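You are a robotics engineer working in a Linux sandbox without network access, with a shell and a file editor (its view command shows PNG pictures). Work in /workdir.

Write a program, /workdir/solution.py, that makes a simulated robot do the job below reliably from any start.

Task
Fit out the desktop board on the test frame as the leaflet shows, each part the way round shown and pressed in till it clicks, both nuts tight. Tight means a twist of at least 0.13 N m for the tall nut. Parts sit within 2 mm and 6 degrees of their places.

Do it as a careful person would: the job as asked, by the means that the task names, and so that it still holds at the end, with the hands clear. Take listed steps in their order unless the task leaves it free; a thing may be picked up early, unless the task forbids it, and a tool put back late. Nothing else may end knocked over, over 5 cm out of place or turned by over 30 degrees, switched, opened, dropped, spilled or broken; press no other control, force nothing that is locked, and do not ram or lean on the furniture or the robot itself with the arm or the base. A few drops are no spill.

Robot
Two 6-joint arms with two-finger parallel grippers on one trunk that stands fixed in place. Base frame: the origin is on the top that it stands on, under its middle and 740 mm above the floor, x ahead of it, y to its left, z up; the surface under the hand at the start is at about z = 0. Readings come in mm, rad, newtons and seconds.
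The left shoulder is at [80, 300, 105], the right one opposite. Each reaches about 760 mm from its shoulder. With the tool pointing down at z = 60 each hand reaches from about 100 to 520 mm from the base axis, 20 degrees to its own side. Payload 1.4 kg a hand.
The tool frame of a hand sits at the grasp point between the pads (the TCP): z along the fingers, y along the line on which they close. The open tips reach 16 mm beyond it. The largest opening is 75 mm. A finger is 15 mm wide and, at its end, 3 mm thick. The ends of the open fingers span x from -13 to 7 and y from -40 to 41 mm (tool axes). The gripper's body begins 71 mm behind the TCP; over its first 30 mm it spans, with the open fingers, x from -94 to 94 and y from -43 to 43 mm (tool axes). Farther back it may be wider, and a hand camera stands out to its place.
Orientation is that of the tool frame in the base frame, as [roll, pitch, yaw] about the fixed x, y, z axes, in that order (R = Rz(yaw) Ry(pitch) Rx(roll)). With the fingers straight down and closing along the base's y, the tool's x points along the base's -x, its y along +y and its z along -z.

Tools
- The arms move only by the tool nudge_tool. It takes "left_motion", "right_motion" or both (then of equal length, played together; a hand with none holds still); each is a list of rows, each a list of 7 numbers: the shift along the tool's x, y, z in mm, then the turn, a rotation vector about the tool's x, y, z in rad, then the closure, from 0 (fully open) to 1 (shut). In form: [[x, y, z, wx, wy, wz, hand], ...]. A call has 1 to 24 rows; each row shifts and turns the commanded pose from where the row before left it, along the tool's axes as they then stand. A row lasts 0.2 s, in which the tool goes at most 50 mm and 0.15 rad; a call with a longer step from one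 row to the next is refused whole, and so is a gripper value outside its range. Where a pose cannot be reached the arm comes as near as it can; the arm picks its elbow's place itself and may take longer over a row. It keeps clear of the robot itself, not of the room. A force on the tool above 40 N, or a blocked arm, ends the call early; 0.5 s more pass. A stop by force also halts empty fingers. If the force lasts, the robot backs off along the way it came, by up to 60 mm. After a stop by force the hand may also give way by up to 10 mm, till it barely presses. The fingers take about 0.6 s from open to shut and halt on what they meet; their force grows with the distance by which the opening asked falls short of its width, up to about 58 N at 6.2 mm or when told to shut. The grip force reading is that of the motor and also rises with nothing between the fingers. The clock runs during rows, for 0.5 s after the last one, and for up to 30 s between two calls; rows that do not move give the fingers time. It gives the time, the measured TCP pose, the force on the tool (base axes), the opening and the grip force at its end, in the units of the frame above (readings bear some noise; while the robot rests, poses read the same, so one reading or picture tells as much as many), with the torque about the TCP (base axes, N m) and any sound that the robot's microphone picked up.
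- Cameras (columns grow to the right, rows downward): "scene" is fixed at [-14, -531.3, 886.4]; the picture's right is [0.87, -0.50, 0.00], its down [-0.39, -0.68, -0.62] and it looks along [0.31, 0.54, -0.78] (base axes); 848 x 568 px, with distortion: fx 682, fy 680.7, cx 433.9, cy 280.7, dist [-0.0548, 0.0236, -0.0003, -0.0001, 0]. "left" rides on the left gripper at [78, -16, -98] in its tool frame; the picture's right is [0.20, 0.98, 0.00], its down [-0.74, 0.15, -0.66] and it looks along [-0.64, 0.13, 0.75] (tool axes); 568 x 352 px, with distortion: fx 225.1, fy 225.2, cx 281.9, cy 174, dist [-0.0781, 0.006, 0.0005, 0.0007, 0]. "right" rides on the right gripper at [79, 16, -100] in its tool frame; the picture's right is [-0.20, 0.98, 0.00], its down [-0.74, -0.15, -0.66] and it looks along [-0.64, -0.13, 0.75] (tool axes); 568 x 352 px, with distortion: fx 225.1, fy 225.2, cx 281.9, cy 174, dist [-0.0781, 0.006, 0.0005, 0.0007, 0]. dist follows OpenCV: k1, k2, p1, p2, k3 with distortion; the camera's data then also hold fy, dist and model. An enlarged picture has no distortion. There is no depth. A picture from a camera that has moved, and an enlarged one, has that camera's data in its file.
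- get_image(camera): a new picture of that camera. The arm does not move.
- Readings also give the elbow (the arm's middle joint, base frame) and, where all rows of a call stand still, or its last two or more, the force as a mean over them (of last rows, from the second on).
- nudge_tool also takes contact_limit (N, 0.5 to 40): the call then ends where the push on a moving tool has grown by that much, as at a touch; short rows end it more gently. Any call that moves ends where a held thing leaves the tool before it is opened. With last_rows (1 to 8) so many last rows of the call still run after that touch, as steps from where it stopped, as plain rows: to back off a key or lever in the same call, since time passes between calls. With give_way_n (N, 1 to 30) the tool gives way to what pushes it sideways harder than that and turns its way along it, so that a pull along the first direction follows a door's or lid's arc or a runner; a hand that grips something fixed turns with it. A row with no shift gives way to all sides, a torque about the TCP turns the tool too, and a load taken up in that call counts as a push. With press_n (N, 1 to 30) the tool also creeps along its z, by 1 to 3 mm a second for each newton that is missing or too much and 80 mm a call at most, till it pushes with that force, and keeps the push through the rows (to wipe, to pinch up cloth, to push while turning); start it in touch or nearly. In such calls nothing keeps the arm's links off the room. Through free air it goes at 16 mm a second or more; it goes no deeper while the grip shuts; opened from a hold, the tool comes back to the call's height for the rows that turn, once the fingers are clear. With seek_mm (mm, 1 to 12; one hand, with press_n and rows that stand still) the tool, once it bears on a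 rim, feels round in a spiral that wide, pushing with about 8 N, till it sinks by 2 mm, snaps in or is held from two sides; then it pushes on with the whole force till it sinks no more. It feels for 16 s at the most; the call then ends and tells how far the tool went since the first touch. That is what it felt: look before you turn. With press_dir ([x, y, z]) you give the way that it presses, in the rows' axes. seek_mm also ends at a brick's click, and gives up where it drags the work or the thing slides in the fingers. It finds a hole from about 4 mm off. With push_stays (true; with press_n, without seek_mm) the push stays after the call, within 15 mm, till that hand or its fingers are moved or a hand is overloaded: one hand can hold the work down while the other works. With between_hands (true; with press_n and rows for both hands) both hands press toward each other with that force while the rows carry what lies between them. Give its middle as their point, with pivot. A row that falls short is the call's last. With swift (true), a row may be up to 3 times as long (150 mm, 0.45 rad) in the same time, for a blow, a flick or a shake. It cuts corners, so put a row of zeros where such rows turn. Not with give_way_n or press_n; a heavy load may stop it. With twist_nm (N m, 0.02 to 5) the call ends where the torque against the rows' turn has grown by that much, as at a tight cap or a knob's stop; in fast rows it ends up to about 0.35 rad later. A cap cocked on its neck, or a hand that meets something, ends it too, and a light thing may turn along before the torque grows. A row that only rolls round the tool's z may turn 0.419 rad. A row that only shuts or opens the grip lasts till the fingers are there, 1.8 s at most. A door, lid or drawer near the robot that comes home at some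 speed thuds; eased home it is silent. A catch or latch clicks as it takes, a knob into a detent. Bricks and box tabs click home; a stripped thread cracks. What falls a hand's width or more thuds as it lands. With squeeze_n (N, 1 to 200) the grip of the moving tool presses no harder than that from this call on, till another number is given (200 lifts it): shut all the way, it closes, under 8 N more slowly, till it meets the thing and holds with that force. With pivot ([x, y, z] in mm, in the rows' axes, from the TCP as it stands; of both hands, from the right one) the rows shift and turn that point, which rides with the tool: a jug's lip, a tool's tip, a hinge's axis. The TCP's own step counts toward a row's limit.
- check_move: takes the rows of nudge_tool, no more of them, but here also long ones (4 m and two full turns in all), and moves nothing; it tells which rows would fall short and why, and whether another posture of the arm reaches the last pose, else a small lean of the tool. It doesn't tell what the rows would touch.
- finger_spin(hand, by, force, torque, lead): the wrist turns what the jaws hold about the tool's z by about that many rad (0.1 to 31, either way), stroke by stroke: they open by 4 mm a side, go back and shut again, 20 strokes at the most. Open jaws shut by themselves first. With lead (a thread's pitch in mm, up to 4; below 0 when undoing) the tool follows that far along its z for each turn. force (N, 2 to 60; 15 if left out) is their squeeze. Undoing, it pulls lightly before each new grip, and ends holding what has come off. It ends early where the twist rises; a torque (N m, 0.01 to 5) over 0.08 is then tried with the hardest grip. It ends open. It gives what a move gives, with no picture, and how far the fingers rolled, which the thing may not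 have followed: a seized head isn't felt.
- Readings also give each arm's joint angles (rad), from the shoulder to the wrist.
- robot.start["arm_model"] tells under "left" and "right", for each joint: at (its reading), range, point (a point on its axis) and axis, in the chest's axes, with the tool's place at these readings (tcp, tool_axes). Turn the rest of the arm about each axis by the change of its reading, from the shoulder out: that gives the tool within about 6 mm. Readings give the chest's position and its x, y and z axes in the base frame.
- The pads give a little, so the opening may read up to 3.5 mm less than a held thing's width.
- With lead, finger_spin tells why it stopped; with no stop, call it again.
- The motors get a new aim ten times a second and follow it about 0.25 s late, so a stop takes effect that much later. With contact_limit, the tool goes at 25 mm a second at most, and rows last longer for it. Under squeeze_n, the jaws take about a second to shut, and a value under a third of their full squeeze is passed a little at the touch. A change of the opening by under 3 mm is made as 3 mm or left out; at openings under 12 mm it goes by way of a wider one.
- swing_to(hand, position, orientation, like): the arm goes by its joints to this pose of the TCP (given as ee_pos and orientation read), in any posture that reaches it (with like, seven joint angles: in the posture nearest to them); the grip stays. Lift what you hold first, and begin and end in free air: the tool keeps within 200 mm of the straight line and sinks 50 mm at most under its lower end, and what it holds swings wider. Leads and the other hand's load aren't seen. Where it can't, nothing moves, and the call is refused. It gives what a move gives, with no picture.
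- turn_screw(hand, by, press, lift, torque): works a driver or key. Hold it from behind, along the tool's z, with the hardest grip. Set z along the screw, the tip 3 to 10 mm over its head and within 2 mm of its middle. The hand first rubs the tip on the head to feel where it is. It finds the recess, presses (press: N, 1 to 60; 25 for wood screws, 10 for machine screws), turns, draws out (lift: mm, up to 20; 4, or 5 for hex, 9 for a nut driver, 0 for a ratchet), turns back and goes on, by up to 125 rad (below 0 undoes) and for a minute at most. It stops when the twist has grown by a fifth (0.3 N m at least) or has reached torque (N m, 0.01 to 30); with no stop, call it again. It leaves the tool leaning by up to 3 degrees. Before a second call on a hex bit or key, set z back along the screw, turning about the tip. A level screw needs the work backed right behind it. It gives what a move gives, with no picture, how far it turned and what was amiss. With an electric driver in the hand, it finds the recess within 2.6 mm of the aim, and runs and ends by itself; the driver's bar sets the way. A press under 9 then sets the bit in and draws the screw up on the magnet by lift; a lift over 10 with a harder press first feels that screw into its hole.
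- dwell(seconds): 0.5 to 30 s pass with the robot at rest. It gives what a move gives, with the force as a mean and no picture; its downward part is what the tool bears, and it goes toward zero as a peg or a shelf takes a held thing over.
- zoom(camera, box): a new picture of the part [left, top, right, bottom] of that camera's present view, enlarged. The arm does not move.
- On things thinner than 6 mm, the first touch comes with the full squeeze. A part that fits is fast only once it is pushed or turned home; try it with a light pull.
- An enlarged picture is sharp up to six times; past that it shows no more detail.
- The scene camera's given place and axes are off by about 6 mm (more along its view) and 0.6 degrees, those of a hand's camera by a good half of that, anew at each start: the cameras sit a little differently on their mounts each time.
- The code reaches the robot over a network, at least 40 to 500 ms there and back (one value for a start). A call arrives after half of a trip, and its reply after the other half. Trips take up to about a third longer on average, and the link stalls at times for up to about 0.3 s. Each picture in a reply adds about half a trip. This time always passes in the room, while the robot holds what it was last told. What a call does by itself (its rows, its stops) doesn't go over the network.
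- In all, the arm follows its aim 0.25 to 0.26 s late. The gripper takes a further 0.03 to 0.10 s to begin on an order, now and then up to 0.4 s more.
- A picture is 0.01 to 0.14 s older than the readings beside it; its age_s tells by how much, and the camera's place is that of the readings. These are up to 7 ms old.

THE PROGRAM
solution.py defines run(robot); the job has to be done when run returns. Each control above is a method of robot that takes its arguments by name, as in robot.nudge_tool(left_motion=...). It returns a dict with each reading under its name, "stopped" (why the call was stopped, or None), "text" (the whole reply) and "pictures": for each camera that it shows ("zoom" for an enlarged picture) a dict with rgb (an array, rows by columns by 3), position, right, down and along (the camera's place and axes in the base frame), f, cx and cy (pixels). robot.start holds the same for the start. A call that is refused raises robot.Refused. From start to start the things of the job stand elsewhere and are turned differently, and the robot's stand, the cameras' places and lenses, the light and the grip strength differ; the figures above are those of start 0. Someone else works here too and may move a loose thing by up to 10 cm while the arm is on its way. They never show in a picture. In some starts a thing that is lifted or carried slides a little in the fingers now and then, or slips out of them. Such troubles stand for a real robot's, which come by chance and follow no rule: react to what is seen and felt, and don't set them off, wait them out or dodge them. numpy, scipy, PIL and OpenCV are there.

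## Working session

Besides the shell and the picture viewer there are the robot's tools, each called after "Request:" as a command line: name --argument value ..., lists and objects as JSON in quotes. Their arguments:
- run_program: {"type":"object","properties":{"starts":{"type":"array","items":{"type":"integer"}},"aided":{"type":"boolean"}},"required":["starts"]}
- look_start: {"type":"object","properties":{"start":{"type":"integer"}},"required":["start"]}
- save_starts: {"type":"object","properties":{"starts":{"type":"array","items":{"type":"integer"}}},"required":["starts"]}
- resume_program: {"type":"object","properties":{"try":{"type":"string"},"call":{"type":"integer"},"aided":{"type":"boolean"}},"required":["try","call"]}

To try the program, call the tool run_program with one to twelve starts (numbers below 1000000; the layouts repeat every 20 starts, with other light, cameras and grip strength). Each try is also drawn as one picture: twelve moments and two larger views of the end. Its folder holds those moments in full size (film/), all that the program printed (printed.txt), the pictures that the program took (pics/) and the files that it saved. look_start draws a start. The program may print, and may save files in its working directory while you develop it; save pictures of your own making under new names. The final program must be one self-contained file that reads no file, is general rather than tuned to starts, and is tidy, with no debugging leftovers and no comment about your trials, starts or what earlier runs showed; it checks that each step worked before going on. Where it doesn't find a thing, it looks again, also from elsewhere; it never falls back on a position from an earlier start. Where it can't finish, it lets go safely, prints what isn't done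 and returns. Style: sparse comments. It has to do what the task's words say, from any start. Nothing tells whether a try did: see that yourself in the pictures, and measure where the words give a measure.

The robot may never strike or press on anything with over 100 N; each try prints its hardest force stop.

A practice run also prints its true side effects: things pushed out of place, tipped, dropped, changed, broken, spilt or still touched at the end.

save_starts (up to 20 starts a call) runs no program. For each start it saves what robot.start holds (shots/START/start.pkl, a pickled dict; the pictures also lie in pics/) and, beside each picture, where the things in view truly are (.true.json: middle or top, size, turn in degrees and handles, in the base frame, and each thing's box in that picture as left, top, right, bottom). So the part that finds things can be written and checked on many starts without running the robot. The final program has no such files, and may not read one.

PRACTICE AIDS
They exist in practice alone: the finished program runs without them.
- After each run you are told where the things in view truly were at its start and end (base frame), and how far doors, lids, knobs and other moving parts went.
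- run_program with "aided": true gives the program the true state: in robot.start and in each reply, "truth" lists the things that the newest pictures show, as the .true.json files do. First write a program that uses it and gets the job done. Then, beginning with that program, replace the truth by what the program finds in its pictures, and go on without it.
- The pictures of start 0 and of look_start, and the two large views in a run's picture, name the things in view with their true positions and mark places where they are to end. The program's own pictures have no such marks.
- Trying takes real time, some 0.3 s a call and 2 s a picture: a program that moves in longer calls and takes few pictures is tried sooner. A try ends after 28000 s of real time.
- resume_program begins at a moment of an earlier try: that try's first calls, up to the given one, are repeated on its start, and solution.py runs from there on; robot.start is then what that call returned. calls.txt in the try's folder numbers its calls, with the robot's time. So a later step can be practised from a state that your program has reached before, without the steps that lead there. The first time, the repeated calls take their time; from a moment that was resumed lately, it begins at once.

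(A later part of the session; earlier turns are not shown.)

```bash
cd /workdir && cat src/a_geom.py src/b_models.py src/c_parts.py
```

```text
"""Fits out the desktop board: model-based vision, self-calibration, planned grips and felt presses."""
import itertools
from contextlib import suppress
from functools import lru_cache

import cv2
import numpy as np
from scipy.optimize import least_squares
from scipy.spatial import cKDTree
from scipy.spatial.transform import Rotation

PI = np.pi
EX, EY, EZ = np.eye(3)


# ---------------------------------------------------------------- geometry

def spin(axis, a):
    """The turns by angles a about a main axis."""
    a, (i, j) = np.asarray(a, float), ((1, 2), (2, 0), (0, 1))[axis]
    R = np.zeros(a.shape + (3, 3))
    R[..., axis, axis] = 1
    R[..., i, i] = R[..., j, j] = np.cos(a)
    R[..., j, i] = np.sin(a)
    R[..., i, j] = -R[..., j, i]
    return R


def rx(a):
    return spin(0, a)


def ry(a):
    return spin(1, a)


def rz(a):
    return spin(2, a)


def pose(R, p=(0, 0, 0)):
    T = np.zeros(np.broadcast_shapes(np.shape(R)[:-2], np.shape(p)[:-1]) + (4, 4))
    T[..., :3, :3], T[..., :3, 3], T[..., 3, 3] = R, p, 1
    return T


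def shift(*p):
    return pose(np.eye(3), p[0] if len(p) == 1 else p)


def inv(T):
    R = np.swapaxes(T[..., :3, :3], -1, -2)
    return pose(R, -(R @ T[..., :3, 3:])[..., 0])


def app(T, P):
    return np.asarray(P, float) @ T[:3, :3].T + T[:3, 3]


def rmat(v):
    return cv2.Rodrigues(np.array(v, float))[0]


def rvec(R):
    s = np.array([R[2, 1] - R[1, 2], R[0, 2] - R[2, 0], R[1, 0] - R[0, 1]]) / 2
    c, n = (R[0, 0] + R[1, 1] + R[2, 2] - 1) / 2, np.linalg.norm(s)
    if c < -0.9:
        return Rotation.from_matrix(R[:3, :3]).as_rotvec()
    return s * np.arctan2(n, c) / n if n > 1e-12 else s


def step(x):
    return pose(rmat(x[3:6]), x[:3])


def twist(T):
    return np.r_[T[:3, 3], rvec(T)]


def norm(v):
    return float(np.linalg.norm(v))


def unit(v):
    return np.asarray(v, float) / max(norm(v), 1e-12)


def angle(a, b):
    return float(np.arccos(np.clip(unit(a) @ unit(b), -1, 1)))


def swing(a, b):
    """The shortest turn that takes direction a to b."""
    axis = np.cross(a, b)
    if norm(axis) < 1e-9:
        axis = np.cross(a, EX if abs(unit(a)[0]) < 0.9 else EY)
    return rmat(unit(axis) * angle(a, b))


def turned(T, R, about):
    """Pose T turned by R (outer axes) about an outer point."""
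    return pose(R, about - R @ about) @ T


def gap(A, B):
    return norm(A[:3, 3] - B[:3, 3]), norm(rvec(inv(A) @ B))


def blend(A, B, t):
    return pose(A[:3, :3] @ rmat(t * rvec(inv(A) @ B)), A[:3, 3] + t * (B[:3, 3] - A[:3, 3]))


# ---------------------------------------------------------------- solids

def loft(low, high, colour, top=None, round_=False, faint=False):
    """A convex solid between two polygons. Faint solids hide things but give no edges."""
    return [(np.array(low, float), np.array(high, float), colour, top or colour, round_, faint)]


def prism(outline, a0, a1, colour, axis=2, **style):
    return loft(np.insert(np.array(outline, float), axis, a0, 1), np.insert(np.array(outline, float), axis, a1, 1),
                colour, **style)


def block(x0, x1, y0, y1, z0, z1, colour, **style):
    return prism([(x0, y0), (x1, y0), (x1, y1), (x0, y1)], z0, z1, colour, **style)


def box(x, y, sx, sy, z0, z1, colour, **style):
    return block(x - sx / 2, x + sx / 2, y - sy / 2, y + sy / 2, z0, z1, colour, **style)


def ring(x, y, d, n=20):
    a = np.arange(n) * 2 * PI / n
    return np.c_[x + d / 2 * np.cos(a), y + d / 2 * np.sin(a)]


def rod(x, y, d, z0, z1, colour, n=20, **style):
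    return prism(ring(x, y, d, n), z0, z1, colour, round_=n > 8, **style)


def rounded(x, y, sx, sy, r):
    return [(x + np.sign(np.cos(a)) * (sx / 2 - r) + r * np.cos(a + d),
             y + np.sign(np.sin(a)) * (sy / 2 - r) + r * np.sin(a + d))
            for a in PI / 4 + np.arange(4) * PI / 2 for d in np.linspace(-PI / 4, PI / 4, 4)]


def wall(axis, a0, a1, inner, outer, z0, z1, bevel, colour, **style):
    """A wall along x (axis 0) or y, bevelled at the top of its inner side."""
    s = np.sign(outer - inner)
    return prism([(inner, z0), (outer, z0), (outer, z1), (inner + s * bevel, z1), (inner, z1 - bevel)],
                 a0, a1, colour, axis, **style)


def slab(outline, y0, y1, colour, **style):
    return prism(outline, y0, y1, colour, 1, **style)


def pocket(x, y, sx, sy, ix, iy, z0, z1, bevel, colour, **style):
    return sum((wall(0, x - sx / 2, x + sx / 2, y + s * iy / 2, y + s * sy / 2, z0, z1, bevel, colour, **style)
                + wall(1, y - sy / 2, y + sy / 2, x + s * ix / 2, x + s * sx / 2, z0, z1, bevel, colour, **style)
                for s in (-1, 1)), [])


class Shape:
    """A union of convex solids, with its faces and edges."""

    def __init__(self, solids):
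        self.solids = solids
        V, N, D, colours, E, faces, smooth, spans = [], [], [], [], [], [], [], []
        v0 = f0 = 0
        for low, high, colour, top, round_, faint in solids:
            n, P = len(low), np.vstack([low, high])
            i, j = np.arange(n), (np.arange(n) + 1) % n
            normals = np.vstack([np.cross(high[j] - low[i], high[i] - low[j]),
                                 np.cross(low[n // 3] - low[0], low[2 * n // 3] - low[0]),
                                 np.cross(high[n // 3] - high[0], high[2 * n // 3] - high[0])])
            points = np.vstack([(low[i] + low[j] + high[i] + high[j]) / 4, low.mean(0), high.mean(0)])
            normals *= np.sign(np.sum(normals * (points - P.mean(0)), 1))[:, None]
            normals /= np.maximum(np.linalg.norm(normals, axis=1), 1e-12)[:, None]
            V.append(P)
            N.append(normals)
            D.append(np.sum(normals * points, 1))
            colours += [colour] * (n + 1) + [top]
            if not faint:
                E.append(v0 + np.vstack([np.c_[i, j], np.c_[i, j] + n, np.c_[j, j + n]]))
                faces.append(f0 + np.vstack([np.c_[i, 0 * i + n], np.c_[i, 0 * i + n + 1], np.c_[i, j]]))
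                smooth += [False] * (2 * n) + [round_] * n
            spans.append((v0, v0 + 2 * n, f0, f0 + n + 2))
            v0, f0 = v0 + 2 * n, f0 + n + 2
        self.V, self.N, self.D = np.vstack(V), np.vstack(N), np.concatenate(D)
        self.colours = np.array(colours, float)
        self.E = np.vstack(E) if E else np.zeros((0, 2), int)
        self.faces = np.vstack(faces) if E else np.zeros((0, 2), int)
        self.smooth = np.array(smooth, bool)
        self.spans = np.array(spans)
        self.starts = self.spans[:, 0]
        self.lows, self.highs = np.minimum.reduceat(self.V, self.starts), np.maximum.reduceat(self.V, self.starts)
        self.low, self.high = self.V.min(0), self.V.max(0)
        self.centre, self.radius = (self.low + self.high) / 2, norm(self.high - self.low) / 2

    @lru_cache(maxsize=64)
    def cloud(self, spacing):
        """Points all over the surface."""
        points = []
        for low, high, *_ in self.solids:
            for i in range(len(low)):
                a, b, c, d = low[i], low[i - 1], high[i], high[i - 1]
                for p, q, r, s in (a, b, c, d), (a, b, *[low.mean(0)] * 2), (c, d, *[high.mean(0)] * 2):
                    u = np.linspace(0, 1, int(max(norm(q - p), norm(s - r)) / spacing) + 2)[:, None, None]
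                    v = np.linspace(0, 1, int(max(norm(r - p), norm(s - q)) / spacing) + 2)[:, None]
                    points.append(((p + u * (q - p)) * (1 - v) + (r + u * (s - r)) * v).reshape(-1, 3))
        points = np.vstack(points)
        points = points[np.argsort(-np.linalg.norm(points - self.centre, axis=1))]
        return points[np.unique(np.round(points / spacing), axis=0, return_index=True)[1]]

    def distance(self, P, reach):
        """How near points P come, up to reach; below zero if one lies inside."""
        P = P[np.all((P > self.low - reach) & (P < self.high + reach), 1)]
        if not len(P):
            return reach
        spans = self.spans[np.all((self.lows < P.max(0) + reach) & (self.highs > P.min(0) - reach), 1), 2:]
        if not len(spans):
            return reach
        counts = spans[:, 1] - spans[:, 0]
        firsts = np.cumsum(counts) - counts
        faces = np.arange(counts.sum()) + np.repeat(spans[:, 0] - firsts, counts)
        return min(reach, float(np.maximum.reduceat(P @ self.N[faces].T - self.D[faces], firsts, 1).min()))


def clearance(P, scene, reach):
    """How near points P come to a scene, a list of shapes with their poses."""
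    low, high = P.min(0), P.max(0)
    for shape, T in scene:
        centre = app(T, shape.centre)
        if norm(centre - np.clip(centre, low, high)) < shape.radius + reach:
            reach = min(reach, shape.distance((P - T[:3, 3]) @ T[:3, :3], max(reach, 0.0)))
    return reach


# ---------------------------------------------------------------- models
# The world frame sits on the middle of the board's top, with the robot's axes. Millimetres throughout.

TABLE_Z, MAT_Z = -29.5, -21.5
BLUE, GREEN, MAT, PINK = (.27, .43, .66), (.33, .58, .36), (.45, .64, .51), (.9, .68, .72)
RED, ORANGE, YELLOW, GOLD = (.85, .28, .24), (.9, .6, .2), (.95, .75, .2), (.85, .75, .42)
WHITE, CREAM, STEEL, GREY = (.9, .88, .85), (.88, .85, .72), (.75, .73, .7), (.62, .62, .63)
SLATE, BROWN, DARK, BLACK = (.47, .46, .45), (.4, .3, .22), (.27, .27, .28), (.14, .14, .14)
CORNERS = list(itertools.product((-1, 1), repeat=2))
CPU_X, CPU_Y, STUD_Y = 8, -18, (-58, 22)
MAT_X, MAT_SIZE = -10, (280, 760)


def board_model():
    solids = prism(rounded(0, 0, 170, 202, 3), -1.6, 0, BLUE, round_=True)
    solids += prism(rounded(0, 0, 200, 236, 7.5), -18.2, -10.7, GREY, round_=True)
    solids += box(CPU_X, CPU_Y, 43.8, 43.8, 0, 4, DARK) + box(CPU_X, CPU_Y, 31, 31, 4, 4.05, GOLD)
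    for u, v in CORNERS:
        solids += wall(0, CPU_X + u * 10.1, CPU_X + u * 21.9, CPU_Y + v * 19, CPU_Y + v * 21.9, 4, 6.6, 1.2, DARK)
        solids += wall(1, CPU_Y + v * 10.1, CPU_Y + v * 21.9, CPU_X + u * 19, CPU_X + u * 21.9, 4, 6.6, 1.2, DARK)
        solids += rod(80 * u, 96 * v, 5.3, 0, 0.6, STEEL, 12)
    solids += prism([(-22, 12), (-12.8, 12), (-22, 2.8)], 0, 0.05, ORANGE) + box(30, -80.5, 10, 3, 0, 0.05, ORANGE)
    for y in STUD_Y:
        solids += rod(CPU_X, y, 7, 0, 9, STEEL, 12, faint=True) + rod(CPU_X, y, 4, 9, 18.7, STEEL, 12)
        solids += loft(np.insert(ring(CPU_X, y, 4, 12), 2, 18.7, 1), np.insert(ring(CPU_X, y, 2.2, 12), 2, 19.9, 1),
                       STEEL, round_=True)
    for x in -46, -71:
        solids += box(x, -24, 1.8, 133.4, 0, 1, DARK, faint=True)
        for s in -1, 1:
            solids += wall(1, -90.7, 42.7, x + s * 0.9, x + s * 3.5, 0, 7.45, 1.2, WHITE)
            solids += wall(0, x - 3.45, x + 3.45, s * 66.7 - 24, s * 72.85 - 24, 0, 17.1, 2.7, CREAM)
    for *size, height, colour in ((8, 66, 89.4, 7.2, 85, 1.95, 9.6, ORANGE), (38, 92, 29.5, 7.2, 24.5, 1.95, 9.6, WHITE),
                                  (68, 25, 8.55, 14.5, 4.6, 10.5, 9.1, CREAM), (30, -90, 56, 14, 51.3, 9.4, 11.05, WHITE),
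                                  (68, -38, 8.6, 16, 5.3, 12.7, 12.5, (.5, .55, .6))):
        solids += pocket(*size, 0, height, 1.2, colour) + box(*size[:2], *size[4:], 0, 2, DARK, faint=True)
    solids += box(-52, 84, 22, 22, 0, 4.45, WHITE)
    for y in range(-44, 7, 10):
        solids += box(44, y, 7.6, 7.6, 0, 5.5, SLATE)
    for x, y in (52, 44), (42, 44), (72, -6), (56, -68), (46, -68):
        solids += rod(x, y, 6.5, 0, 7.55, (.5, .58, .7), 12, top=WHITE)
    for x, y in (53.2, 16.9), (28.6, 41.6), (-69.8, 86.3), (70.7, 79.1):
        solids += box(x, y, 7.1, 7.1, 0, 0.8, DARK)
    return solids


def bench_model():
    """The mat with the test frame's foot and the holders."""
    solids = prism(rounded(MAT_X, 0, *MAT_SIZE, 8), TABLE_Z, MAT_Z, BROWN, top=MAT, round_=True)
    solids += box(0, 0, 208, 246, MAT_Z, -17.5, DARK, faint=True)
    for u, v in CORNERS:
        solids += box(91 * u, 123 * v, 33, 8, MAT_Z, -12, DARK, faint=True)
    for *size, top in ((15, 250, 19.4, 145.6, 8.2, 133.9, -8.4), (-35, 250, 19.4, 145.6, 8.2, 133.9, -8.4),
                       (60, -315, 63.5, 21.5, 51.4, 9.3, -13), (-70, -315, 17.3, 24.7, 5.3, 12.5, -12.5),
                       (-70, -245, 16.6, 22.5, 4.6, 10.6, -14.5)):
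        solids += pocket(*size, MAT_Z, top, 0.5, PINK)
    for *size, top in ((20, -180, 96, 14, -14.5), (10, -187, 50, 7.5, -8.3), (60, -250, 37, 14, -14.5),
                       (-95, 175, 24, 24, -13.5)):
        solids += box(*size, MAT_Z, top, PINK, faint=True)
    for y in 250, 305:
        solids += rod(-95, y, 3.3, MAT_Z, -9.5, STEEL, 12)
    return solids + box(-137.2, 317, 14.1, 82, MAT_Z, MAT_Z + 0.05, CREAM, faint=True)


def room_model():
    """The table, and the space behind the mat where the leaflet stands."""
    return (block(-600, 600, -900, 900, TABLE_Z - 200, TABLE_Z, SLATE, faint=True),
            slab([(150, TABLE_Z), (600, TABLE_Z), (600, 250), (240, 250)], -900, 900, WHITE, faint=True))


def stand_model():
    """The robot's own fixed parts, in its base frame."""
    solids = rod(15, 0, 150, 0, 90, GREY, 8, faint=True) + rod(15, 0, 80, 90, 900, GREY, 8, faint=True)
    for y in -300, 300:
        solids += box(60, y, 76, 205, 0, 22, DARK, faint=True) + rod(60, y, 100, 22, 135, DARK, 8, faint=True)
    return solids


FINGER = ((16, 6, -4.6, 0, 2.6), (8, 6.5, -12.2, 0, 3.9), (-2, 6.5, -20.8, 0.1, 5.55), (-14, 6.5, -31.9, 0.95, 8.15),
          (-28, 6.5, -44.1, 1.7, 14.15), (-42, 6.5, -62.7, 2.85, 19.9), (-52, 6.5, -95, 3, 25), (-67, 6.5, -95, 3, 25))
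TIP = FINGER[0][0]


def finger_model(side, opening, sweep=0.0):
    cuts = [[(x, side * (opening / 2 + y), z)
             for x, y in ((front, inner), (back, inner), (back, outer + sweep), (front, outer + sweep))]
            for z, front, back, inner, outer in FINGER]
    return sum((loft(a, b, BLACK, faint=b[0][2] < -42) for a, b in zip(cuts, cuts[1:])), [])


def body_model(side):
    y = 16 * side
    return (block(-95, 14, -47, 47, -86, -59, BLACK, faint=True) + rod(-44, 0, 62, -145, -86, BLACK, 8, faint=True)
            + block(-97, -73, -22, 22, -112, -86, BLACK, faint=True)
            + block(-15, 75, min(y, 0) - 6, max(y, 0) + 6, -122, -108, BLACK, faint=True)
            + block(73, 105, y - 16, y + 16, -127, -91, BLACK, faint=True))


@lru_cache(maxsize=256)
def hand_model(side, opening, own=False, slack=0.0):
    """A gripper in its tool frame, with the room it takes to open by slack; for its own camera, without the camera."""
    return Shape(finger_model(-1, opening, slack / 2) + finger_model(1, opening, slack / 2)
                 + body_model(side)[:1 if own else None])


def finger_cloud():
    finger = Shape(finger_model(1, 0))
    return np.vstack([P[(P[:, 2] > z0) & (P[:, 2] <= z1)] for P, z0, z1 in (
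        (finger.cloud(2.5), 4, 99), (finger.cloud(5), -25, 4), (finger.cloud(11), -99, -25))])


BOARD, BENCH, STAND = Shape(board_model()), Shape(bench_model()), Shape(stand_model())
TABLE, BACKDROP = map(Shape, room_model())
FIXTURES, HOLDERS = Shape(BOARD.solids + BENCH.solids), Shape(BENCH.solids[1:])
FINGER_CLOUD, BODY_CLOUD = finger_cloud(), {side: Shape(body_model(side)).cloud(14) for side in (-1, 1)}
HERE = np.eye(4)


def hand_cloud(side, opening):
    finger = FINGER_CLOUD + opening / 2 * EY
    return np.vstack([finger, finger * [1, -1, 1], BODY_CLOUD[side]])


def ground(p):
    on_mat = (abs(p[0] - MAT_X) < MAT_SIZE[0] / 2) & (abs(p[1]) < MAT_SIZE[1] / 2)
    return np.where(on_mat, MAT_Z, TABLE_Z)


# ---------------------------------------------------------------- parts
# A part's frame has the axes that it has when fitted, and sits at the middle of its foot.

UP, DOWN, FACES, ENDS = np.eye(3), rx(PI), [rx(PI / 2), rx(-PI / 2)], [ry(PI / 2), ry(-PI / 2)]
LEVEL = rz(np.arange(12) * PI / 12)[..., 0]


class Grip:
    """A way to hold a part: the tool's pose G in the part's frame, and the width between the pads."""

    def __init__(self, G, width, cost, fits, least, plain=None):
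        self.G, self.width, self.cost, self.fits, self.least, self.plain = G, width, cost, fits, least, plain or self

    def moved(self, G):
        return Grip(G, self.width, self.cost, self.fits, self.least, self.plain)


def pinches(point, axes, width, reaches=(8, 4.5), cost=0.0, fits=False, least=None):
    """Grips from all round a closing axis, whose fingertips reach so far beyond the point."""
    grips = []
    for y, k, reach, flip in itertools.product(np.reshape(axes, (-1, 3)), range(24), reaches, (1, -1)):
        z = rmat(y * k * PI / 12) @ (EY if y[2] else -EZ)
        G = pose(np.c_[np.cross(flip * y, z), flip * y, z], point) @ shift(1, 0, reach - TIP)
        grips.append(Grip(G, width, cost + 0.08 * (reaches[0] - reach), fits, least or width))
    return grips


class Part:
    """A thing to fit, at one of its seats; its foot meets the socket entry mm above the seat.

    It looks alike when turned about z by one of its turns. Rests are the ways it may lie, holders where it may stand.
    """
    name, solids, grips, seats, rests, holders = "", [], [], [], [UP], []
    turns, entry, lean, drop, rolls, spots = 1, 0.0, 0.7, 0.0, [0], []

    def __init__(self):
        self.shape, self.twins = Shape(self.solids), pose(rz(np.arange(self.turns) * 2 * PI / self.turns))
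        self.T = self.spread = self.seat = self.holder = self.in_hand = self.grip = None
        self.sole = self.shape.V[self.shape.V[:, 2] < 0.1] * (self.turns < 8)
        self.guesses, self.done = [], False

    def above(self, height):
        return self.seat @ shift(0, 0, height)

    @property
    def now(self):
        return self.T if self.holder is None else self.holder.tool @ self.in_hand

    def offset(self):
        """How far the foot is beside its seat and above it, and how much the part leans."""
        T = max((inv(self.seat) @ self.T @ twin for twin in self.twins), key=lambda T: T[0, 0])
        miss = app(T, self.sole) - self.sole
        return np.hypot(miss[:, 0], miss[:, 1]).max(), miss[:, 2].max(), angle(T[:3, 2], EZ)

    def outline(self, T=None):
        return app(self.now if T is None else T, self.shape.cloud(self.shape.radius / 2))


class Processor(Part):
    name, seats, holders, entry = "processor", [(CPU_X, CPU_Y, 4)], [(-95, 175, -13.5)], 2.6
    solids = (prism([(-18.75, -18.75), (18.75, -18.75), (18.75, 18.75), (-12.75, 18.75), (-18.75, 12.75)], 0, 1.4, GREEN)
              + prism([(-12.75, 18.75), (-18.75, 12.75), (-18.75, 7.75), (-7.75, 18.75)], 1.4, 1.45, ORANGE)
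              + prism(rounded(1, -1, 28.1, 28.1, 3), 1.4, 3.95, STEEL, round_=True))
    grips, drop, spots = pinches((0, 0, 0.6), [EX, EY], 37.5, (1.6,), fits=True), 1.8, [(0, 0, 4)]


class Cooler(Part):
    name, seats, turns, entry = "cooler", [(CPU_X, CPU_Y, 8)], 2, 11
    solids = box(0, 0, 54, 54, 0, 30.2, STEEL, top=GREY) + box(0, 0, 16.2, 94, 1, 3.2, STEEL)
    for y in -40, 40:
        solids += rod(0, y, 4.9, 3.2, 3.25, DARK, 12)
    for u, v in CORNERS:
        solids += box(22.6 * u, 26.1 * v, 8.6, 1.6, 30.2, 34, DARK) + box(26.1 * u, 22.6 * v, 1.6, 8.6, 30.2, 34, DARK)
    grips = pinches((0, 0, 23), EX, 54, (7,), fits=True) + pinches((0, 0, 23), EY, 54, (7,), 0.3, True)
    spots = [(0, 0, 30.2)]


class Nut(Part):
    name, seats, turns, entry, lean = "nut", [(CPU_X, y, 11.2) for y in STUD_Y], 24, 8.7, 0.2
    rests, holders = [ry(1.25), ry(1.5), ry(1.8), UP, DOWN], [(-95, y, MAT_Z) for y in (250, 305)]
    solids = rod(0, 0, 11, 0, 32, STEEL) + rod(0, 0, 17.5, 32, 44, STEEL) + rod(0, 0, 4.6, -0.05, 44.05, DARK, 12)
    grips = (pinches((0, 0, 38), LEVEL, 17.5, (7, 4.5), fits=True) + pinches((0, 0, 22), LEVEL, 11, (8, 4.5, 3))
             + pinches((0, 0, 13), LEVEL, 11, (8, 4.5, 3), 0.2))


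class Fan(Part):
    name, seats, turns, entry = "fan", [(CPU_X, CPU_Y, 38.2)], 4, 3.8
    solids = (prism(rounded(0, 0, 50, 50, 3.2), 0, 15, BLACK, round_=True) + rod(0, 0, 46.8, 15, 15.03, BLACK, 28)
              + rod(0, 0, 18.7, 15, 15.06, RED))
    grips, spots = pinches((0, 0, 9.5), [EX, EY], 50, (5.5,), fits=True), [(0, 0, 15)]


class Memory(Part):
    name, seats, entry = "memory stick", [(-46, -24, 1.5), (-71, -24, 1.5)], 15.6
    rests, holders, spots = ENDS, [(x, 250, MAT_Z) for x in (15, -35)], [(0, -50, 32), (0, 50, 32)]
    solids = (box(0, 0, 1.3, 133, 0, 31, GREEN) + box(0, 0, 6.6, 126, 7.3, 32, RED)
              + box(0, 37, 5.5, 38.2, 32, 32.05, WHITE) + box(0, 37, 6.7, 38.2, 13.2, 27.1, WHITE))
    grips = pinches((0, 0, 24), EX, 6.6, (8,), fits=True) + pinches((0, 0, 16), EZ, 32, (4,), 1.0)
    for y in -35, 35:
        grips += pinches((0, y, 24), EX, 6.6, (8,), 0.4) + pinches((0, y, 16), EZ, 32, (4, 2.5), 1.2)


class Power(Part):
    name, seats, rests, holders, entry = "power module", [(30, -90, 2)], [UP] + FACES, [(60, -315, MAT_Z)], 9
    solids = (box(0, 0, 50.9, 8.6, 0, 9.2, WHITE) + box(0, 0, 52, 11, 9.2, 15, WHITE)
              + block(-23, 23, -5.1, -1.1, 15, 38, BLACK) + block(-19, 19, -1.1, 5.2, 16.5, 36, ORANGE))
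    grips = (pinches((0, 0, 28), EY, 10.3, (8,), fits=True) + pinches((0, -3, 28), EX, 46, (6, 2.5), 0.5, True)
             + pinches((0, 0, 9), EX, 52, (7, 4, 2.5), 0.2))
    spots = [(-12, -2, 38), (12, -2, 38)]
    for x in -15, 15:
        grips += pinches((x, 0, 9), EY, 11, (6,), 0.4) + pinches((x, -2.5, 19), EZ, 38, (6, 2.5), 0.8)


class Boot(Part):
    name, seats, rests, holders, turns, entry = "boot stick", [(68, -38, 2)], ENDS[:1], [(-70, -315, MAT_Z)], 2, 10.5
    solids = box(0, 0, 4.5, 12, 0, 11.2, STEEL) + prism(rounded(0, 0, 9.1, 18.3, 3.5), 11.2, 48, YELLOW, round_=True)
    grips = (pinches((0, 0, 39), EX, 9.1, (8,), fits=True) + pinches((0, 0, 39), EY, 18.3, (8, 3.5), 0.3, True)
             + pinches((0, 0, 18), EX, 9.1, cost=0.3) + pinches((0, 0, 18), EY, 18.3, (8, 3.5), 0.3))
    spots = [(0, 0, 48)]


class Beeper(Part):
    name, seats, holders, turns, entry = "beeper", [(68, 25, 1)], [(-70, -245, MAT_Z)], 2, 8
    rests = [ry(lean) @ rz(roll) for lean in (1.35, 1.57, 1.9) for roll in (0, 0.8, 1.6, 2.4)] + [UP, DOWN]
    rolls, spots = np.arange(4) * PI / 4, [(0, 0, 22.5)]
    solids = box(0, 0, 4, 10, 0, 11.8, BLACK) + rod(0, 0, 12, 11.8, 22.5, BLACK)
    grips = (pinches((0, 0, 17.5), LEVEL, 12, (4.5,), fits=True) + pinches((0, 0, 17.5), LEVEL, 12, (3,), 0.2)
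             + pinches((0, 0, 4.3), LEVEL, 10.8, (4, 2.5), 0.2, least=4))


class Graphics(Part):
    name, seats, rests, holders, entry = "graphics card", [(8, 66, 2)], FACES, [(20, -180, MAT_Z)], 7.6
    solids = (block(-42, 28.6, -0.8, 0.8, 0, 5.4, GOLD) + block(31.4, 42, -0.8, 0.8, 0, 5.4, GOLD)
              + box(0, 0, 84, 1.6, 5.4, 7.8, GREEN) + block(-72.2, 68, -0.8, 0.8, 7.8, 60, GREEN)
              + block(-44.4, 27.7, -10.7, -0.8, 14, 56.7, BLACK) + block(56, 68, -9.2, -0.8, 19.7, 45.8, BLUE)
              + block(68, 69.3, -15.3, 1.2, 7.9, 67.7, STEEL))
    grips = pinches((0, -4.95, 49), EY, 11.5, (8,), fits=True) + pinches((-8, -4.95, 21), EY, 11.5, (8,), 0.3)
    for x in -28, -8, 15:
        grips += pinches((x, 0, 30), EZ, 60, (6, 3), 0.6) + pinches((x, -7, 35.3), EZ, 42.7, (4.5,), 0.3)
    for x in -58, 42:
        grips += pinches((x, 0, 50), EY, 1.6, (8,), 1.0)
    grips += pinches((-57, 0, 33.9), EZ, 52.2, (6, 3), 1.8)
    spots = [(-28, 0, 60), (28, 0, 60)]


class Tester(Part):
    name, seats, rests, holders, entry = "test card", [(38, 92, 2)], FACES, [(60, -250, MAT_Z)], 7.6
    solids = (box(0, 0, 24, 1.6, 0, 7.4, GOLD) + slab(rounded(-2.7, 31.7, 55.8, 48.6, 2), -0.8, 0.8, RED, round_=True)
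              + block(-16.7, 11.1, -7.2, -0.8, 34.3, 53.7, BLACK) + block(-12.7, 7.4, -2.3, -0.8, 8, 28.2, BLACK))
    grips = (pinches((0, -3.2, 46), EY, 8, (8,), fits=True) + pinches((-2.7, -0.75, 18), EY, 3.1, (8,), 0.4)
             + pinches((0, 0, 28), EZ, 56, (5, 2.5), 1.0))
    spots = [(0, 0, 56)]
    for z in 18, 32:
        grips += pinches((-2.7, 0, z), EX, 55.8, (5, 2.5), 0.6)


KINDS = Processor, Cooler, Nut, Nut, Fan, Memory, Memory, Power, Boot, Beeper, Graphics, Tester
```

```bash
cd /workdir && cat src/d_vision.py src/e_find.py
```

```text
# ---------------------------------------------------------------- vision

POSE_NOISE = np.repeat([0.4, 0.002], 3)


def shading(normals):
    return 0.68 + 0.32 * normals[:, 2:]


class Camera:
    """A pinhole camera at pose C."""

    def __init__(self, C, f, size=(568, 352), c=None):
        self.C, self.f, self.size = C, f, np.array(size, float)
        self.c = self.size / 2 if c is None else np.array(c, float)

    def pixels(self, P):
        return P[..., :2] / np.maximum(P[..., 2:], 1.0) * self.f + self.c

    def project(self, P):
        return self.pixels(app(inv(self.C), P))

    def inside(self, uv, margin=0.0):
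        return np.all((uv >= margin) & (uv <= self.size - 1 - margin), -1)

    def cast(self, uv, scene):
        """For each pixel the depth, the index in the scene, the colour and the normal of what it shows."""
        rays = np.c_[(uv - self.c) / self.f, np.ones(len(uv))]
        depth, which = np.full(len(uv), 1e5), np.full(len(uv), -1)
        colour, normal = np.full((len(uv), 3), np.nan), np.zeros((len(uv), 3))
        if not len(uv):
            return depth, which, colour, normal
        first, last = uv.min(0), uv.max(0)
        for k, (shape, T) in enumerate(scene):
            M = inv(self.C) @ T
            P = app(M, shape.V)
            corners = self.pixels(P)
            low, high = np.minimum.reduceat(corners, shape.starts), np.maximum.reduceat(corners, shape.starts)
            shown = np.all((low <= last) & (high >= first), 1) & (np.maximum.reduceat(P[:, 2], shape.starts) > 1)
            N = shape.N @ M[:3, :3].T
            D = shape.D + N @ M[:3, 3]
            for s in np.flatnonzero(shown):
                f0, f1 = shape.spans[s][2:]
                i = np.flatnonzero((uv[:, 0] >= low[s, 0]) & (uv[:, 0] <= high[s, 0])
                                   & (uv[:, 1] >= low[s, 1]) & (uv[:, 1] <= high[s, 1]))
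                if not len(i):
                    continue
                slope = rays[i] @ N[f0:f1].T
                t = D[f0:f1] / np.where(slope == 0, 1e-12, slope)
                entry = np.where(slope < 0, t, -1e9)
                face, near = entry.argmax(1), entry.max(1)
                hit = (near <= np.where(slope >= 0, t, 1e9).min(1)) & (near > 0) & (near < depth[i] + 1e-4)
                i, face = i[hit], face[hit] + f0
                depth[i], which[i], colour[i] = near[hit], k, shape.colours[face]
                normal[i] = shape.N[face] @ T[:3, :3].T
        return depth, which, colour * shading(normal), normal


class View(Camera):
    """An undistorted picture. Views of one stand share the error of their pose, whose spread is doubt."""

    def __init__(self, picture, C, gain=1.0):
        rgb = np.ascontiguousarray(picture["rgb"])
        super().__init__(C, float(picture["f"]), rgb.shape[1::-1], (picture["cx"], picture["cy"]))
        if picture.get("dist") is not None:
            K = np.array([[self.f, 0, self.c[0]], [0, self.f, self.c[1]], [0, 0, 1]])
            rgb = cv2.undistort(rgb, K, np.array(picture["dist"], float))
        self.rgb = cv2.GaussianBlur(rgb.astype(np.float32) * np.float32(gain / 255), (0, 0), 0.7)
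        self.stand, self.doubt, self.rough = object(), np.diag(POSE_NOISE * 1.5), C
        self.own, self.others = [], []

    def hidden_by(self):
        return [(shape, self.C @ T) for shape, T in self.own] + self.others

    def read(self, uv):
        uv = np.asarray(uv, np.float32)
        flat = uv.reshape(-1, 2)
        padded = np.resize(flat, (len(flat) // 512 + 1, 512, 2))
        out = cv2.remap(self.rgb, padded, None, cv2.INTER_LINEAR, borderMode=cv2.BORDER_REPLICATE)
        return out.reshape(-1, 3)[:len(flat)].reshape(*uv.shape[:-1], 3)


class Edges:
    """Points on the visible edges of the first thing in a scene, and the picture's edges near them."""

    def __init__(self, view, scene, spacing=5.0, most=900):
        shape, T = scene[0]
        self.view, M = view, inv(view.C) @ T
        front = (shape.N @ inv(M)[:3, 3] > shape.D)[shape.faces].sum(1)
        P = app(M, shape.V)
        e = np.flatnonzero((front > 0) & ~(shape.smooth & (front == 2)) & (P[shape.E, 2].min(1) > 20))
        ends = view.pixels(P)[shape.E[e]]
        run = ends[:, 1] - ends[:, 0]
        length = np.linalg.norm(run, axis=1)
        count = np.minimum(length / spacing + np.arange(len(e)) * 0.618 % 1, 600).astype(int)
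        k = np.repeat(np.arange(len(e)), count)
        t = (np.arange(len(k)) - np.repeat(np.cumsum(count) - count, count) + 0.5) / count[k]
        ab = shape.E[e[k]]
        X = shape.V[ab[:, 0]] * (1 - t[:, None]) + shape.V[ab[:, 1]] * t[:, None]
        Q = app(M, X)
        uv, n = view.pixels(Q), run[k][:, ::-1] * [1, -1] / length[k, None]
        i = np.flatnonzero(view.inside(uv, 4))
        if len(i) > 2 * most:
            i = i[np.linspace(0, len(i) - 1, 2 * most).astype(int)]
        m = len(i)
        depth, which, colour, normal = view.cast(np.vstack([uv[i], uv[i] + 1.2 * n[i], uv[i] - 1.2 * n[i]]), scene)
        z, a, b = Q[i, 2], slice(m, 2 * m), slice(2 * m, 3 * m)
        contrast = colour[a] - colour[b]
        strength = np.nan_to_num(np.linalg.norm(contrast, axis=1), nan=0.25)
        crease = np.sum(normal[a] * normal[b], 1) < 0.85
        jump = abs(depth[a] - depth[b]) > 2.5
        covered = ((which[a] > 0) & (depth[a] < z - 2)) | ((which[b] > 0) & (depth[b] < z - 2))
        keep = (depth[:m] > z - 0.15) & ~covered & ((which[a] == 0) | (which[b] == 0))
        keep &= (strength > 0.03) | crease | jump
        i = i[keep]
        self.X, self.uv, self.n, self.ends, self.t = X[i], uv[i], n[i], ab[i], t[i]
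        self.sides, self.contrast = (colour[a][keep], colour[b][keep]), np.nan_to_num(contrast[keep])
        self.outline = (which[a] != which[b])[keep]
        self.weight = np.clip(0.25 + 2.5 * strength[keep], 0, 1)
        self.scale = view.f / max(float(np.median(z)) if m else 1e3, 1.0)

    def rate(self, g, i=slice(None)):
        """How well colour gradients g (points by candidates by 3) pass for these edges, from 0 to 1."""
        size = np.linalg.norm(g, axis=-1) + 1e-6
        want = np.linalg.norm(self.contrast[i], axis=1)[:, None] + 1e-6
        agree = np.einsum("ikc,ic->ik", g, self.contrast[i]) / size / want
        sure = np.clip((want - 0.1) / 0.3, 0, 0.9)
        return size / (size + 0.03 + 0.08 * want) * (1 - sure + sure * np.clip(agree, 0, 1))

    def search(self, reach):
        reach = int(np.clip(np.ceil(reach), 3, 80))
        s = np.arange(-reach - 2, reach + 3.0)
        line, along = self.uv[:, None] + s[:, None] * self.n[:, None], self.n[:, None, ::-1] * [1.3, -1.3]
        profile = (self.view.read(line - along) + self.view.read(line) + self.view.read(line + along)) / 3
        g = profile[:, 2:] - profile[:, :-2]
        size = np.linalg.norm(g, axis=2)
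        a, b, c = size[:, :-2], size[:, 1:-1], size[:, 2:]
        score = np.where((b > a) & (b >= c) & (b > 0.018) & self.view.inside(line[:, 2:-2], 1),
                         self.rate(g[:, 1:-1]), 0)
        offset = s[2:-2] + np.clip(0.5 * (a - c) / np.minimum(a - 2 * b + c, -1e-9), -0.5, 0.5)
        best = np.argsort(-score * np.exp(-0.5 * (offset / reach) ** 2), 1)[:, :4]
        self.score = np.take_along_axis(score, best, 1)
        self.aims = np.sum(self.uv * self.n, 1)[:, None] + np.take_along_axis(offset, best, 1)
        return self

    def pull(self, M, blur):
        """Weighted misfits in pixels at the camera-from-thing pose M, and their slopes for a small step of M."""
        Q = app(M, self.X)
        miss = np.sum(self.view.pixels(Q) * self.n, 1)[:, None] - self.aims
        like = self.score ** 2 * np.exp(-0.5 * (miss / blur) ** 2)
        total = like.sum(1)
        g = np.c_[self.n, -np.sum(self.n * Q[:, :2], 1) / Q[:, 2]] * (self.view.f / Q[:, 2:]) @ M[:3, :3]
        return (np.sum(like * miss, 1) / (total + 1e-12), self.weight * total / (total + 0.04),
                np.c_[g, np.cross(self.X, g)])

    def match(self, M, blur=1.3):
        """The weight of the points that lie on an edge of the picture, and that of all."""
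        miss = np.sum(self.view.pixels(app(M, self.X)) * self.n, 1)[:, None] - self.aims
        hit = np.max(np.minimum(self.score / 0.55, 1) * np.exp(-0.5 * (miss / blur) ** 2), 1, initial=0)
        return np.array([hit @ self.weight, self.weight.sum()])

    def slide(self, reach):
        """The shift in the picture, of up to reach pixels, that puts most points on edges."""
        if len(self.X) < 10:
            return np.zeros(2)
        i = np.linspace(0, len(self.X) - 1, min(len(self.X), 260)).astype(int)
        stride = max(1.0, reach / 16)
        grid = np.arange(-reach, reach + 0.1, stride)
        moves = np.stack(np.meshgrid(grid, grid), -1).reshape(-1, 2)
        at, n = self.uv[i, None] + moves, self.n[i, None] * max(1.0, 0.7 * stride)
        fit = self.rate(self.view.read(at + n) - self.view.read(at - n), i) * self.view.inside(at)
        total = self.weight[i] @ fit ** 2
        return moves[np.argmax(total * (1 - 0.06 * np.sum(moves ** 2, 1) / reach ** 2))]


def solve(edges, relative, x, blurs):
    """Gauss-Newton: the values x, of unit spread, for which relative(x) lays the edges on the pictures."""
    for blur in blurs:
        now = relative(x)
        moved = np.array([relative(x + 1e-4 * d) for d in np.eye(len(x))])
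        H, b = np.eye(len(x)), x.copy()
        for k, (e, M) in enumerate(zip(edges, now)):
            if len(e.X):
                D = inv(M) @ moved[:, k]
                px = max(blur * e.scale, 0.9)
                miss, weight, J = e.pull(M, px)
                J = J @ np.c_[D[:, :3, 3], D[:, 2, 1], D[:, 0, 2], D[:, 1, 0]].T / 1e-4
                weight = weight / (1.2 + 0.6 * px) ** 2
                H, b = H + J.T @ (J * weight[:, None]), b + J.T @ (miss * weight)
        x = x - np.linalg.solve(H, b)
    return x, np.linalg.inv(H)


def stages(start, end=0.25):
    """Blurs in mm, from coarse to fine."""
    return np.geomspace(max(start, end), end, 2 + int(np.log(max(start / end, 1)) / np.log(1.9)))


def share(matches):
    hit, total = np.sum([np.zeros(2), *matches], 0)
    return hit / (total + 3)


def fit_camera(view, doubt, blur, scene):
    """Moves a view so that the fixtures lie on its picture. Gives the share of edges met, and the covariance."""
    start, x = view.C, np.zeros(6)
    for b in stages(blur, 0.3):
        edges = Edges(view, [(FIXTURES, HERE)] + scene + view.hidden_by())
        x, covariance = solve([edges.search(2.5 * b * edges.scale)], lambda x: [inv(start @ step(doubt @ x))], x,
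                              [b, b, 0.8 * b, 0.6 * b])
        view.C = start @ step(doubt @ x)
    return share([edges.match(inv(view.C))]), doubt @ covariance @ doubt.T


def greenness(rgb):
    return np.log((rgb[..., 1] + 0.02) / (np.maximum(rgb[..., 0], rgb[..., 2]) + 0.02))


def plane(low, high, cell, z):
    x, y = np.meshgrid(*(np.arange(a, b, cell) for a, b in zip(low, high)), indexing="ij")
    return np.stack([x, y, np.broadcast_to(z, x.shape)], -1)


def find_mat(view):
    """Where the green mat with the test frame on it seems to lie, as a level pose."""
    cell, span = 4.0, np.array([200, 300])
    P = plane(-span - 220, span + 220, cell, MAT_Z)
    uv = view.project(P)
    seen = np.clip((greenness(view.read(uv)) - 0.07) / 0.04, -1, 1) * view.inside(uv)
    best = []
    for yaw in np.radians(np.arange(-18, 19, 2)):
        x, y = np.moveaxis(plane(-span, span, cell, 0) @ rz(yaw), -1, 0)[:2]
        green = (ground((x, y)) == MAT_Z) & ((abs(x) > 104) | (abs(y) > 124))
        score = cv2.matchTemplate(seen.astype(np.float32), np.where(green, 1, -0.5).astype(np.float32), cv2.TM_CCORR)
        i = np.unravel_index(score.argmax(), score.shape)
        best.append((score[i], yaw, *(np.array(i) * cell - 220)))
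    _, yaw, x, y = max(best)
    return pose(rz(yaw), (x, y, 0))


# ---------------------------------------------------------------- finding parts

def alike(rgb, colour):
    """How well pixels pass for a colour, from 0 to 1."""
    d = np.log(rgb + 0.08) - np.log(np.asarray(colour, np.float32) + 0.08)
    light = (d[..., 0] + d[..., 1] + d[..., 2]) / 3
    tint = d[..., 0] ** 2 + d[..., 1] ** 2 + d[..., 2] ** 2 - 3 * light ** 2
    vivid = np.ptp(colour, axis=-1)
    return 1 / (1 + light ** 2 / 0.2 + tint / (0.02 + 0.35 * vivid ** 2)) ** 1.5


def spread_of(T, move, lift, lean, turn):
    """The spread of a pose, along and about level and upright axes."""
    return np.kron(np.eye(2), T[:3, :3].T) * [move, move, lift, lean, lean, turn]


class Fit:
    """A shape's pose T, fitted to views together with their own poses.

    With anchor, the views are also laid on the fixtures. A held shape moves with the camera of the stand rider.
    """

    def __init__(self, shape, T, spread, views, scene, blur, anchor=False, rider=None, finest=0.25):
        self.shape, self.views, self.scene = shape, views, scene
        stands = {view.stand: view for view in views}
        centre = shift(shape.centre)

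        def poses(x):
            moves = {stand: view.rough @ step(view.doubt @ x[6 * k + 6:6 * k + 12]) @ inv(view.rough)
                     for k, (stand, view) in enumerate(stands.items())}
            part = moves.get(rider, HERE) @ T @ centre @ step(spread @ x[:6]) @ inv(centre)
            return part, [moves[view.stand] @ view.rough for view in views]

        def relative(x):
            part, cameras = poses(x)
            back = inv(np.array(cameras))
            return np.concatenate([back @ part, back][:1 + anchor])

        def settle(x):
            self.T, self.cameras = poses(x)
            for view, C in zip(views, self.cameras):
                view.C = C

        x = np.zeros(6 + 6 * len(stands))
        for b in stages(blur, finest):
            settle(x)
            edges = [Edges(view, self.stack(view), 4, 400) for view in views]
            if anchor:
                edges += [Edges(view, self.stack(view, 1), 6, 400) for view in views]
            x, covariance = solve([e.search(2.5 * b * e.scale) for e in edges], relative, x, [b, b, 0.8 * b, 0.6 * b])
        settle(x)
        matches = [e.match(M) for e, M in zip(edges, relative(x))]
        self.edges, self.anchored = share(matches[:len(views)]), share(matches[len(views):])
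        self.spread = spread @ np.linalg.cholesky(covariance[:6, :6])
        self.colours = self.colour_share()
        self.quality = self.edges * self.colours ** 0.5

    def stack(self, view, first=0):
        things = [(self.shape, self.T), (FIXTURES, HERE)]
        return [things[first], things[1 - first]] + self.scene + view.hidden_by()

    def colour_share(self):
        """How much better the shape's colours explain the pictures than what is behind it, patch by patch."""
        scores, tints = [], []
        for view in self.views:
            corners = np.clip(view.project(app(self.T, self.shape.V)), 0, view.size - 1)
            uv = np.stack(np.meshgrid(*np.linspace(corners.min(0), corners.max(0), 44).T), -1).reshape(-1, 2)
            _, which, colour, normal = view.cast(uv, self.stack(view))
            shown = (which == 0) & view.inside(uv, 2)
            rgb, behind = view.read(uv[shown]), view.cast(uv[shown], self.stack(view)[1:])[2]
            own, other = alike(rgb, colour[shown]), np.nan_to_num(alike(rgb, behind))
            scores.append(1.3 * own / (own + 0.3 + other * (1 - alike(behind, colour[shown]) ** 2).clip(0, 1)))
            tints.append(np.round((colour / shading(normal))[shown] @ [100, 1e4, 1e6]))
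        _, patch, sizes = np.unique(np.concatenate(tints), return_inverse=True, return_counts=True)
        weights = (np.minimum(sizes / 8, 1) * sizes ** -0.6)[patch]
        return float(np.nan_to_num(np.concatenate(scores), nan=0.5) @ weights / (weights.sum() + 1e-9))


class Relief:
    """Maps of edges and colours at a stack of heights over the bench, from views taken from above."""
    CELL, LAYER, BINS = 2.0, 3.0, 6
    PALETTE = np.array([GREEN, ORANGE, WHITE, STEEL, BLACK, RED, YELLOW, GOLD, BLUE], np.float32)

    def __init__(self, views, low, high):
        self.P = plane(low, high, self.CELL, 0).astype(np.float32)
        self.P[..., 2] = cv2.GaussianBlur(ground(np.moveaxis(self.P, -1, 0)), (0, 0), 6)
        self.views, self.layers = views, {}
        self.sources = [self.source(view) for view in views]

    @staticmethod
    def source(view):
        """The picture, smoothed to the maps' grain, and how much each pixel counts."""
        uv = np.stack(np.meshgrid(*(np.arange(0, n, 8.0) for n in view.size)), -1)
        rays = np.insert((uv - view.c) / view.f, 2, 1, -1) @ view.C[:3, :3].T
        steep = np.clip(-rays[..., 2] / np.linalg.norm(rays, axis=-1), 0, 1)
        clear = (view.cast(uv.reshape(-1, 2), view.hidden_by())[1] < 0).reshape(steep.shape)
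        clear = cv2.erode(clear.astype(np.uint8), np.ones((3, 3)), borderValue=0)
        weight = cv2.resize((clear * steep ** 6).astype(np.float32), view.rgb.shape[1::-1])
        return np.dstack([cv2.GaussianBlur(view.rgb, (0, 0), 0.5 * view.f / (view.C[2, 3] - MAT_Z)), weight])

    def layer(self, k):
        if k not in self.layers:
            total = np.zeros((self.BINS + len(self.PALETTE), *self.P.shape[:2]), np.float32)
            weights = np.full(self.P.shape[:2], 0.02, np.float32)
            for view, source in zip(self.views, self.sources):
                uv = view.project(self.P + k * self.LAYER * EZ).astype(np.float32)
                flat = cv2.remap(source, uv, None, cv2.INTER_LINEAR)
                j, i, m, n = cv2.boundingRect(np.uint8(flat[..., 3] > 0.02))
                if min(m, n) > 3:
                    window = np.s_[..., i:i + n, j:j + m]
                    rgb, weight = flat[i:i + n, j:j + m, :3], flat[window[1:] + (3,)]
                    total[window] += weight * np.array(self.edge_maps(rgb) + self.colour_maps(rgb))
                    weights[window] += weight
            self.layers[k] = np.uint8(255 * total / weights)
        return self.layers[k]

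    def colour_maps(self, rgb):
        other = 0.3 + alike(rgb, PINK) + 0.5 * alike(rgb, MAT)
        return [1.3 * own / (own + other) for own in (alike(rgb, colour) for colour in self.PALETTE)]

    def edge_maps(self, rgb):
        sharp = np.log(rgb + 0.15)
        sharp -= 0.8 * cv2.GaussianBlur(sharp, (0, 0), 2)
        gx, gy = (cv2.Sobel(sharp, -1, 1 - k, k, scale=0.25) for k in (1, 0))
        xx, xy, yy = (np.einsum("ijc,ijc->ij", a, b) for a, b in ((gx, gx), (gx, gy), (gy, gy)))
        total = xx + yy + 1e-9
        strength = total / (total + 0.04)
        return [strength * ((xx * c * c + 2 * xy * c * s + yy * s * s) / total) ** 3
                for c, s in rz(np.arange(self.BINS) * PI / self.BINS)[:, :2, 0].astype(np.float32)]

    def pattern(self, shape, T):
        """What a lying shape shows from above: edge points with their directions, and points with their colours."""
        size, P, tints = 4 * shape.radius + 60, [], []
        uv = plane((0, 0), (size, size), 2 + shape.radius / 6, 0)[..., :2].reshape(-1, 2)
        for lean in rx(0.45), rx(-0.45), ry(0.45), ry(-0.45), UP:
            camera = Camera(pose(lean) @ pose(DOWN, (0, 0, 2000)), 4000, (size, size))
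            depth, which, colour, normal = camera.cast(uv, [(shape, T)])
            P.append(app(camera.C, np.insert((uv - camera.c) / camera.f, 2, 1, 1) * depth[:, None])[which == 0])
            tints.append(np.linalg.norm((colour / shading(normal))[which == 0, None] - self.PALETTE, axis=-1).argmin(1))
        P, tints, edges = np.vstack(P), np.concatenate(tints), Edges(camera, [(shape, T)], 3 + shape.radius / 6)
        patches = [np.flatnonzero(tints == k) for k in np.unique(tints)]
        i = np.concatenate([i[np.linspace(0, len(i) - 1, int(1.3 * len(i) ** 0.4)).astype(int)] for i in patches])
        j = np.searchsorted(np.cumsum(edges.weight), np.linspace(0, 0.999, 70) * edges.weight.sum())
        X, n = app(T, edges.X[j]), edges.n[j] @ camera.C[:3, :2].T
        around = np.vstack([X + 5 * n, X - 5 * n])
        around = around[cKDTree(P[:, :2]).query(around[:, :2])[0] > 4][::2]
        nearest = tints[cKDTree(P).query(around)[1]]
        return X, np.arctan2(n[:, 1], n[:, 0]), P[i], tints[i] + self.BINS, around, nearest + self.BINS

    def mean(self, P, channels):
        """The mean of the maps at points P, for each place of their origin."""
        total = np.zeros(self.P.shape[:2], np.uint16)
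        rows, columns = total.shape
        for (i, j, k), channel in zip(np.rint(P / [self.CELL, self.CELL, self.LAYER]).astype(int), channels):
            if abs(i) < rows and abs(j) < columns:
                total[max(-i, 0):rows - max(i, 0), max(-j, 0):columns - max(j, 0)] += self.layer(
                    max(k, 0))[channel, max(i, 0):rows - max(-i, 0), max(j, 0):columns - max(-j, 0)]
        return total / np.float32(255 * len(P))

    def free(self, scene):
        """Where no thing of a scene lies."""
        taken = np.zeros(self.P.shape[:2], np.uint8)
        for shape, T in scene:
            V = np.int32(np.rint((app(T, shape.V) - self.P[0, 0])[:, 1::-1] / self.CELL))
            for v0, v1, *_ in shape.spans:
                cv2.fillConvexPoly(taken, cv2.convexHull(V[v0:v1]), 1)
        return taken == 0

    def guesses(self, part, allowed, count):
        """The likeliest poses of a part whose middle lies where allowed."""
        found, shape = [], part.shape
        for rest in part.rests:
            T = pose(rest, -rest @ shape.centre)
            T[2, 3] -= app(T, shape.V)[:, 2].min()
            X, directions, P, tints, around, nearest = self.pattern(shape, T)
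            span = 2 * PI / (part.turns if abs(rest[2, 2]) > 0.99 else 1)
            n = int(span * np.max(np.linalg.norm(X[:, :2], axis=1)) / 4.5) + 1
            for yaw in np.arange(n) * span / n:
                bins = np.rint((directions + yaw) * self.BINS / PI).astype(int) % self.BINS
                colours = self.mean(P @ rz(-yaw), tints) - 0.6 * self.mean(around @ rz(-yaw), nearest)
                score = self.mean(X @ rz(-yaw), bins) * colours * allowed
                for _ in range(3):
                    _, best, _, (j, i) = cv2.minMaxLoc(score)
                    found.append((best, pose(rz(yaw), self.P[i, j]) @ T))
                    cv2.circle(score, (j, i), 8, 0, -1)
        kept = []
        for best, T in sorted(found, key=lambda f: -f[0]):
            near = [gap(T @ shift(shape.centre), K @ shift(shape.centre)) for _, K in kept]
            near = [turn for distance, turn in near if distance < 12]
            if len(kept) < count and len(near) < 4 and min(near, default=PI) > 0.6:
                kept.append((best, T))
        return [T for _, T in kept]


def best_views(views, shape, T, scene, count):
    """The views that show a thing best."""
    P, rated = app(T, shape.cloud(shape.radius / 2)), []
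    for view in views:
        Q = app(inv(view.C), P)
        uv = view.pixels(Q)
        shown = np.mean(view.inside(uv, 4) & (view.cast(uv, scene + view.hidden_by())[0] > Q[:, 2] - 4))
        if shown > 0.15:
            rated.append((shown * view.f * (view.C[2, 3] - T[2, 3]) / norm(Q.mean(0)) ** 2, view))
    return [view for _, view in sorted(rated, key=lambda r: -r[0])[:count]]


def try_pose(shape, T, views, scene, blur=2.5, finest=0.7):
    """A fit from a rough pose, marked down where it floats or sinks into something."""
    fit = Fit(shape, T, spread_of(T, blur + 1, blur + 1, 0.25, 0.2), views, scene, blur, finest=finest)
    room = clearance(app(fit.T, shape.cloud(4)), scene + [(FIXTURES, HERE)], 20)
    fit.quality *= np.interp(room, [-9, -5, 4, 10], [0.4, 1, 1, 0.5])
    return fit


def search(part, relief, scene, allowed):
    """Fits of a part in its holders and at its likeliest other places, the best first."""
    allowed = allowed * relief.free(scene[1:]) * np.where(relief.free([(HOLDERS, HERE)]), 1, 0.7).astype(np.float32)
    guesses = [pose(rz(turn), holder) for holder in part.holders for turn in (0, PI)[:1 + part.turns % 2]]
    guesses = [T for T in guesses if clearance(app(T, part.shape.centre)[None], scene[1:], 1) > 0]
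    guesses += relief.guesses(part, allowed, 12 if part.shape.radius < 30 else 6)
    fits = [try_pose(part.shape, T, views, scene) for T in guesses
            if (views := best_views(relief.views, part.shape, T, scene, 3))]
    return sorted(fits, key=lambda fit: -fit.quality)
```

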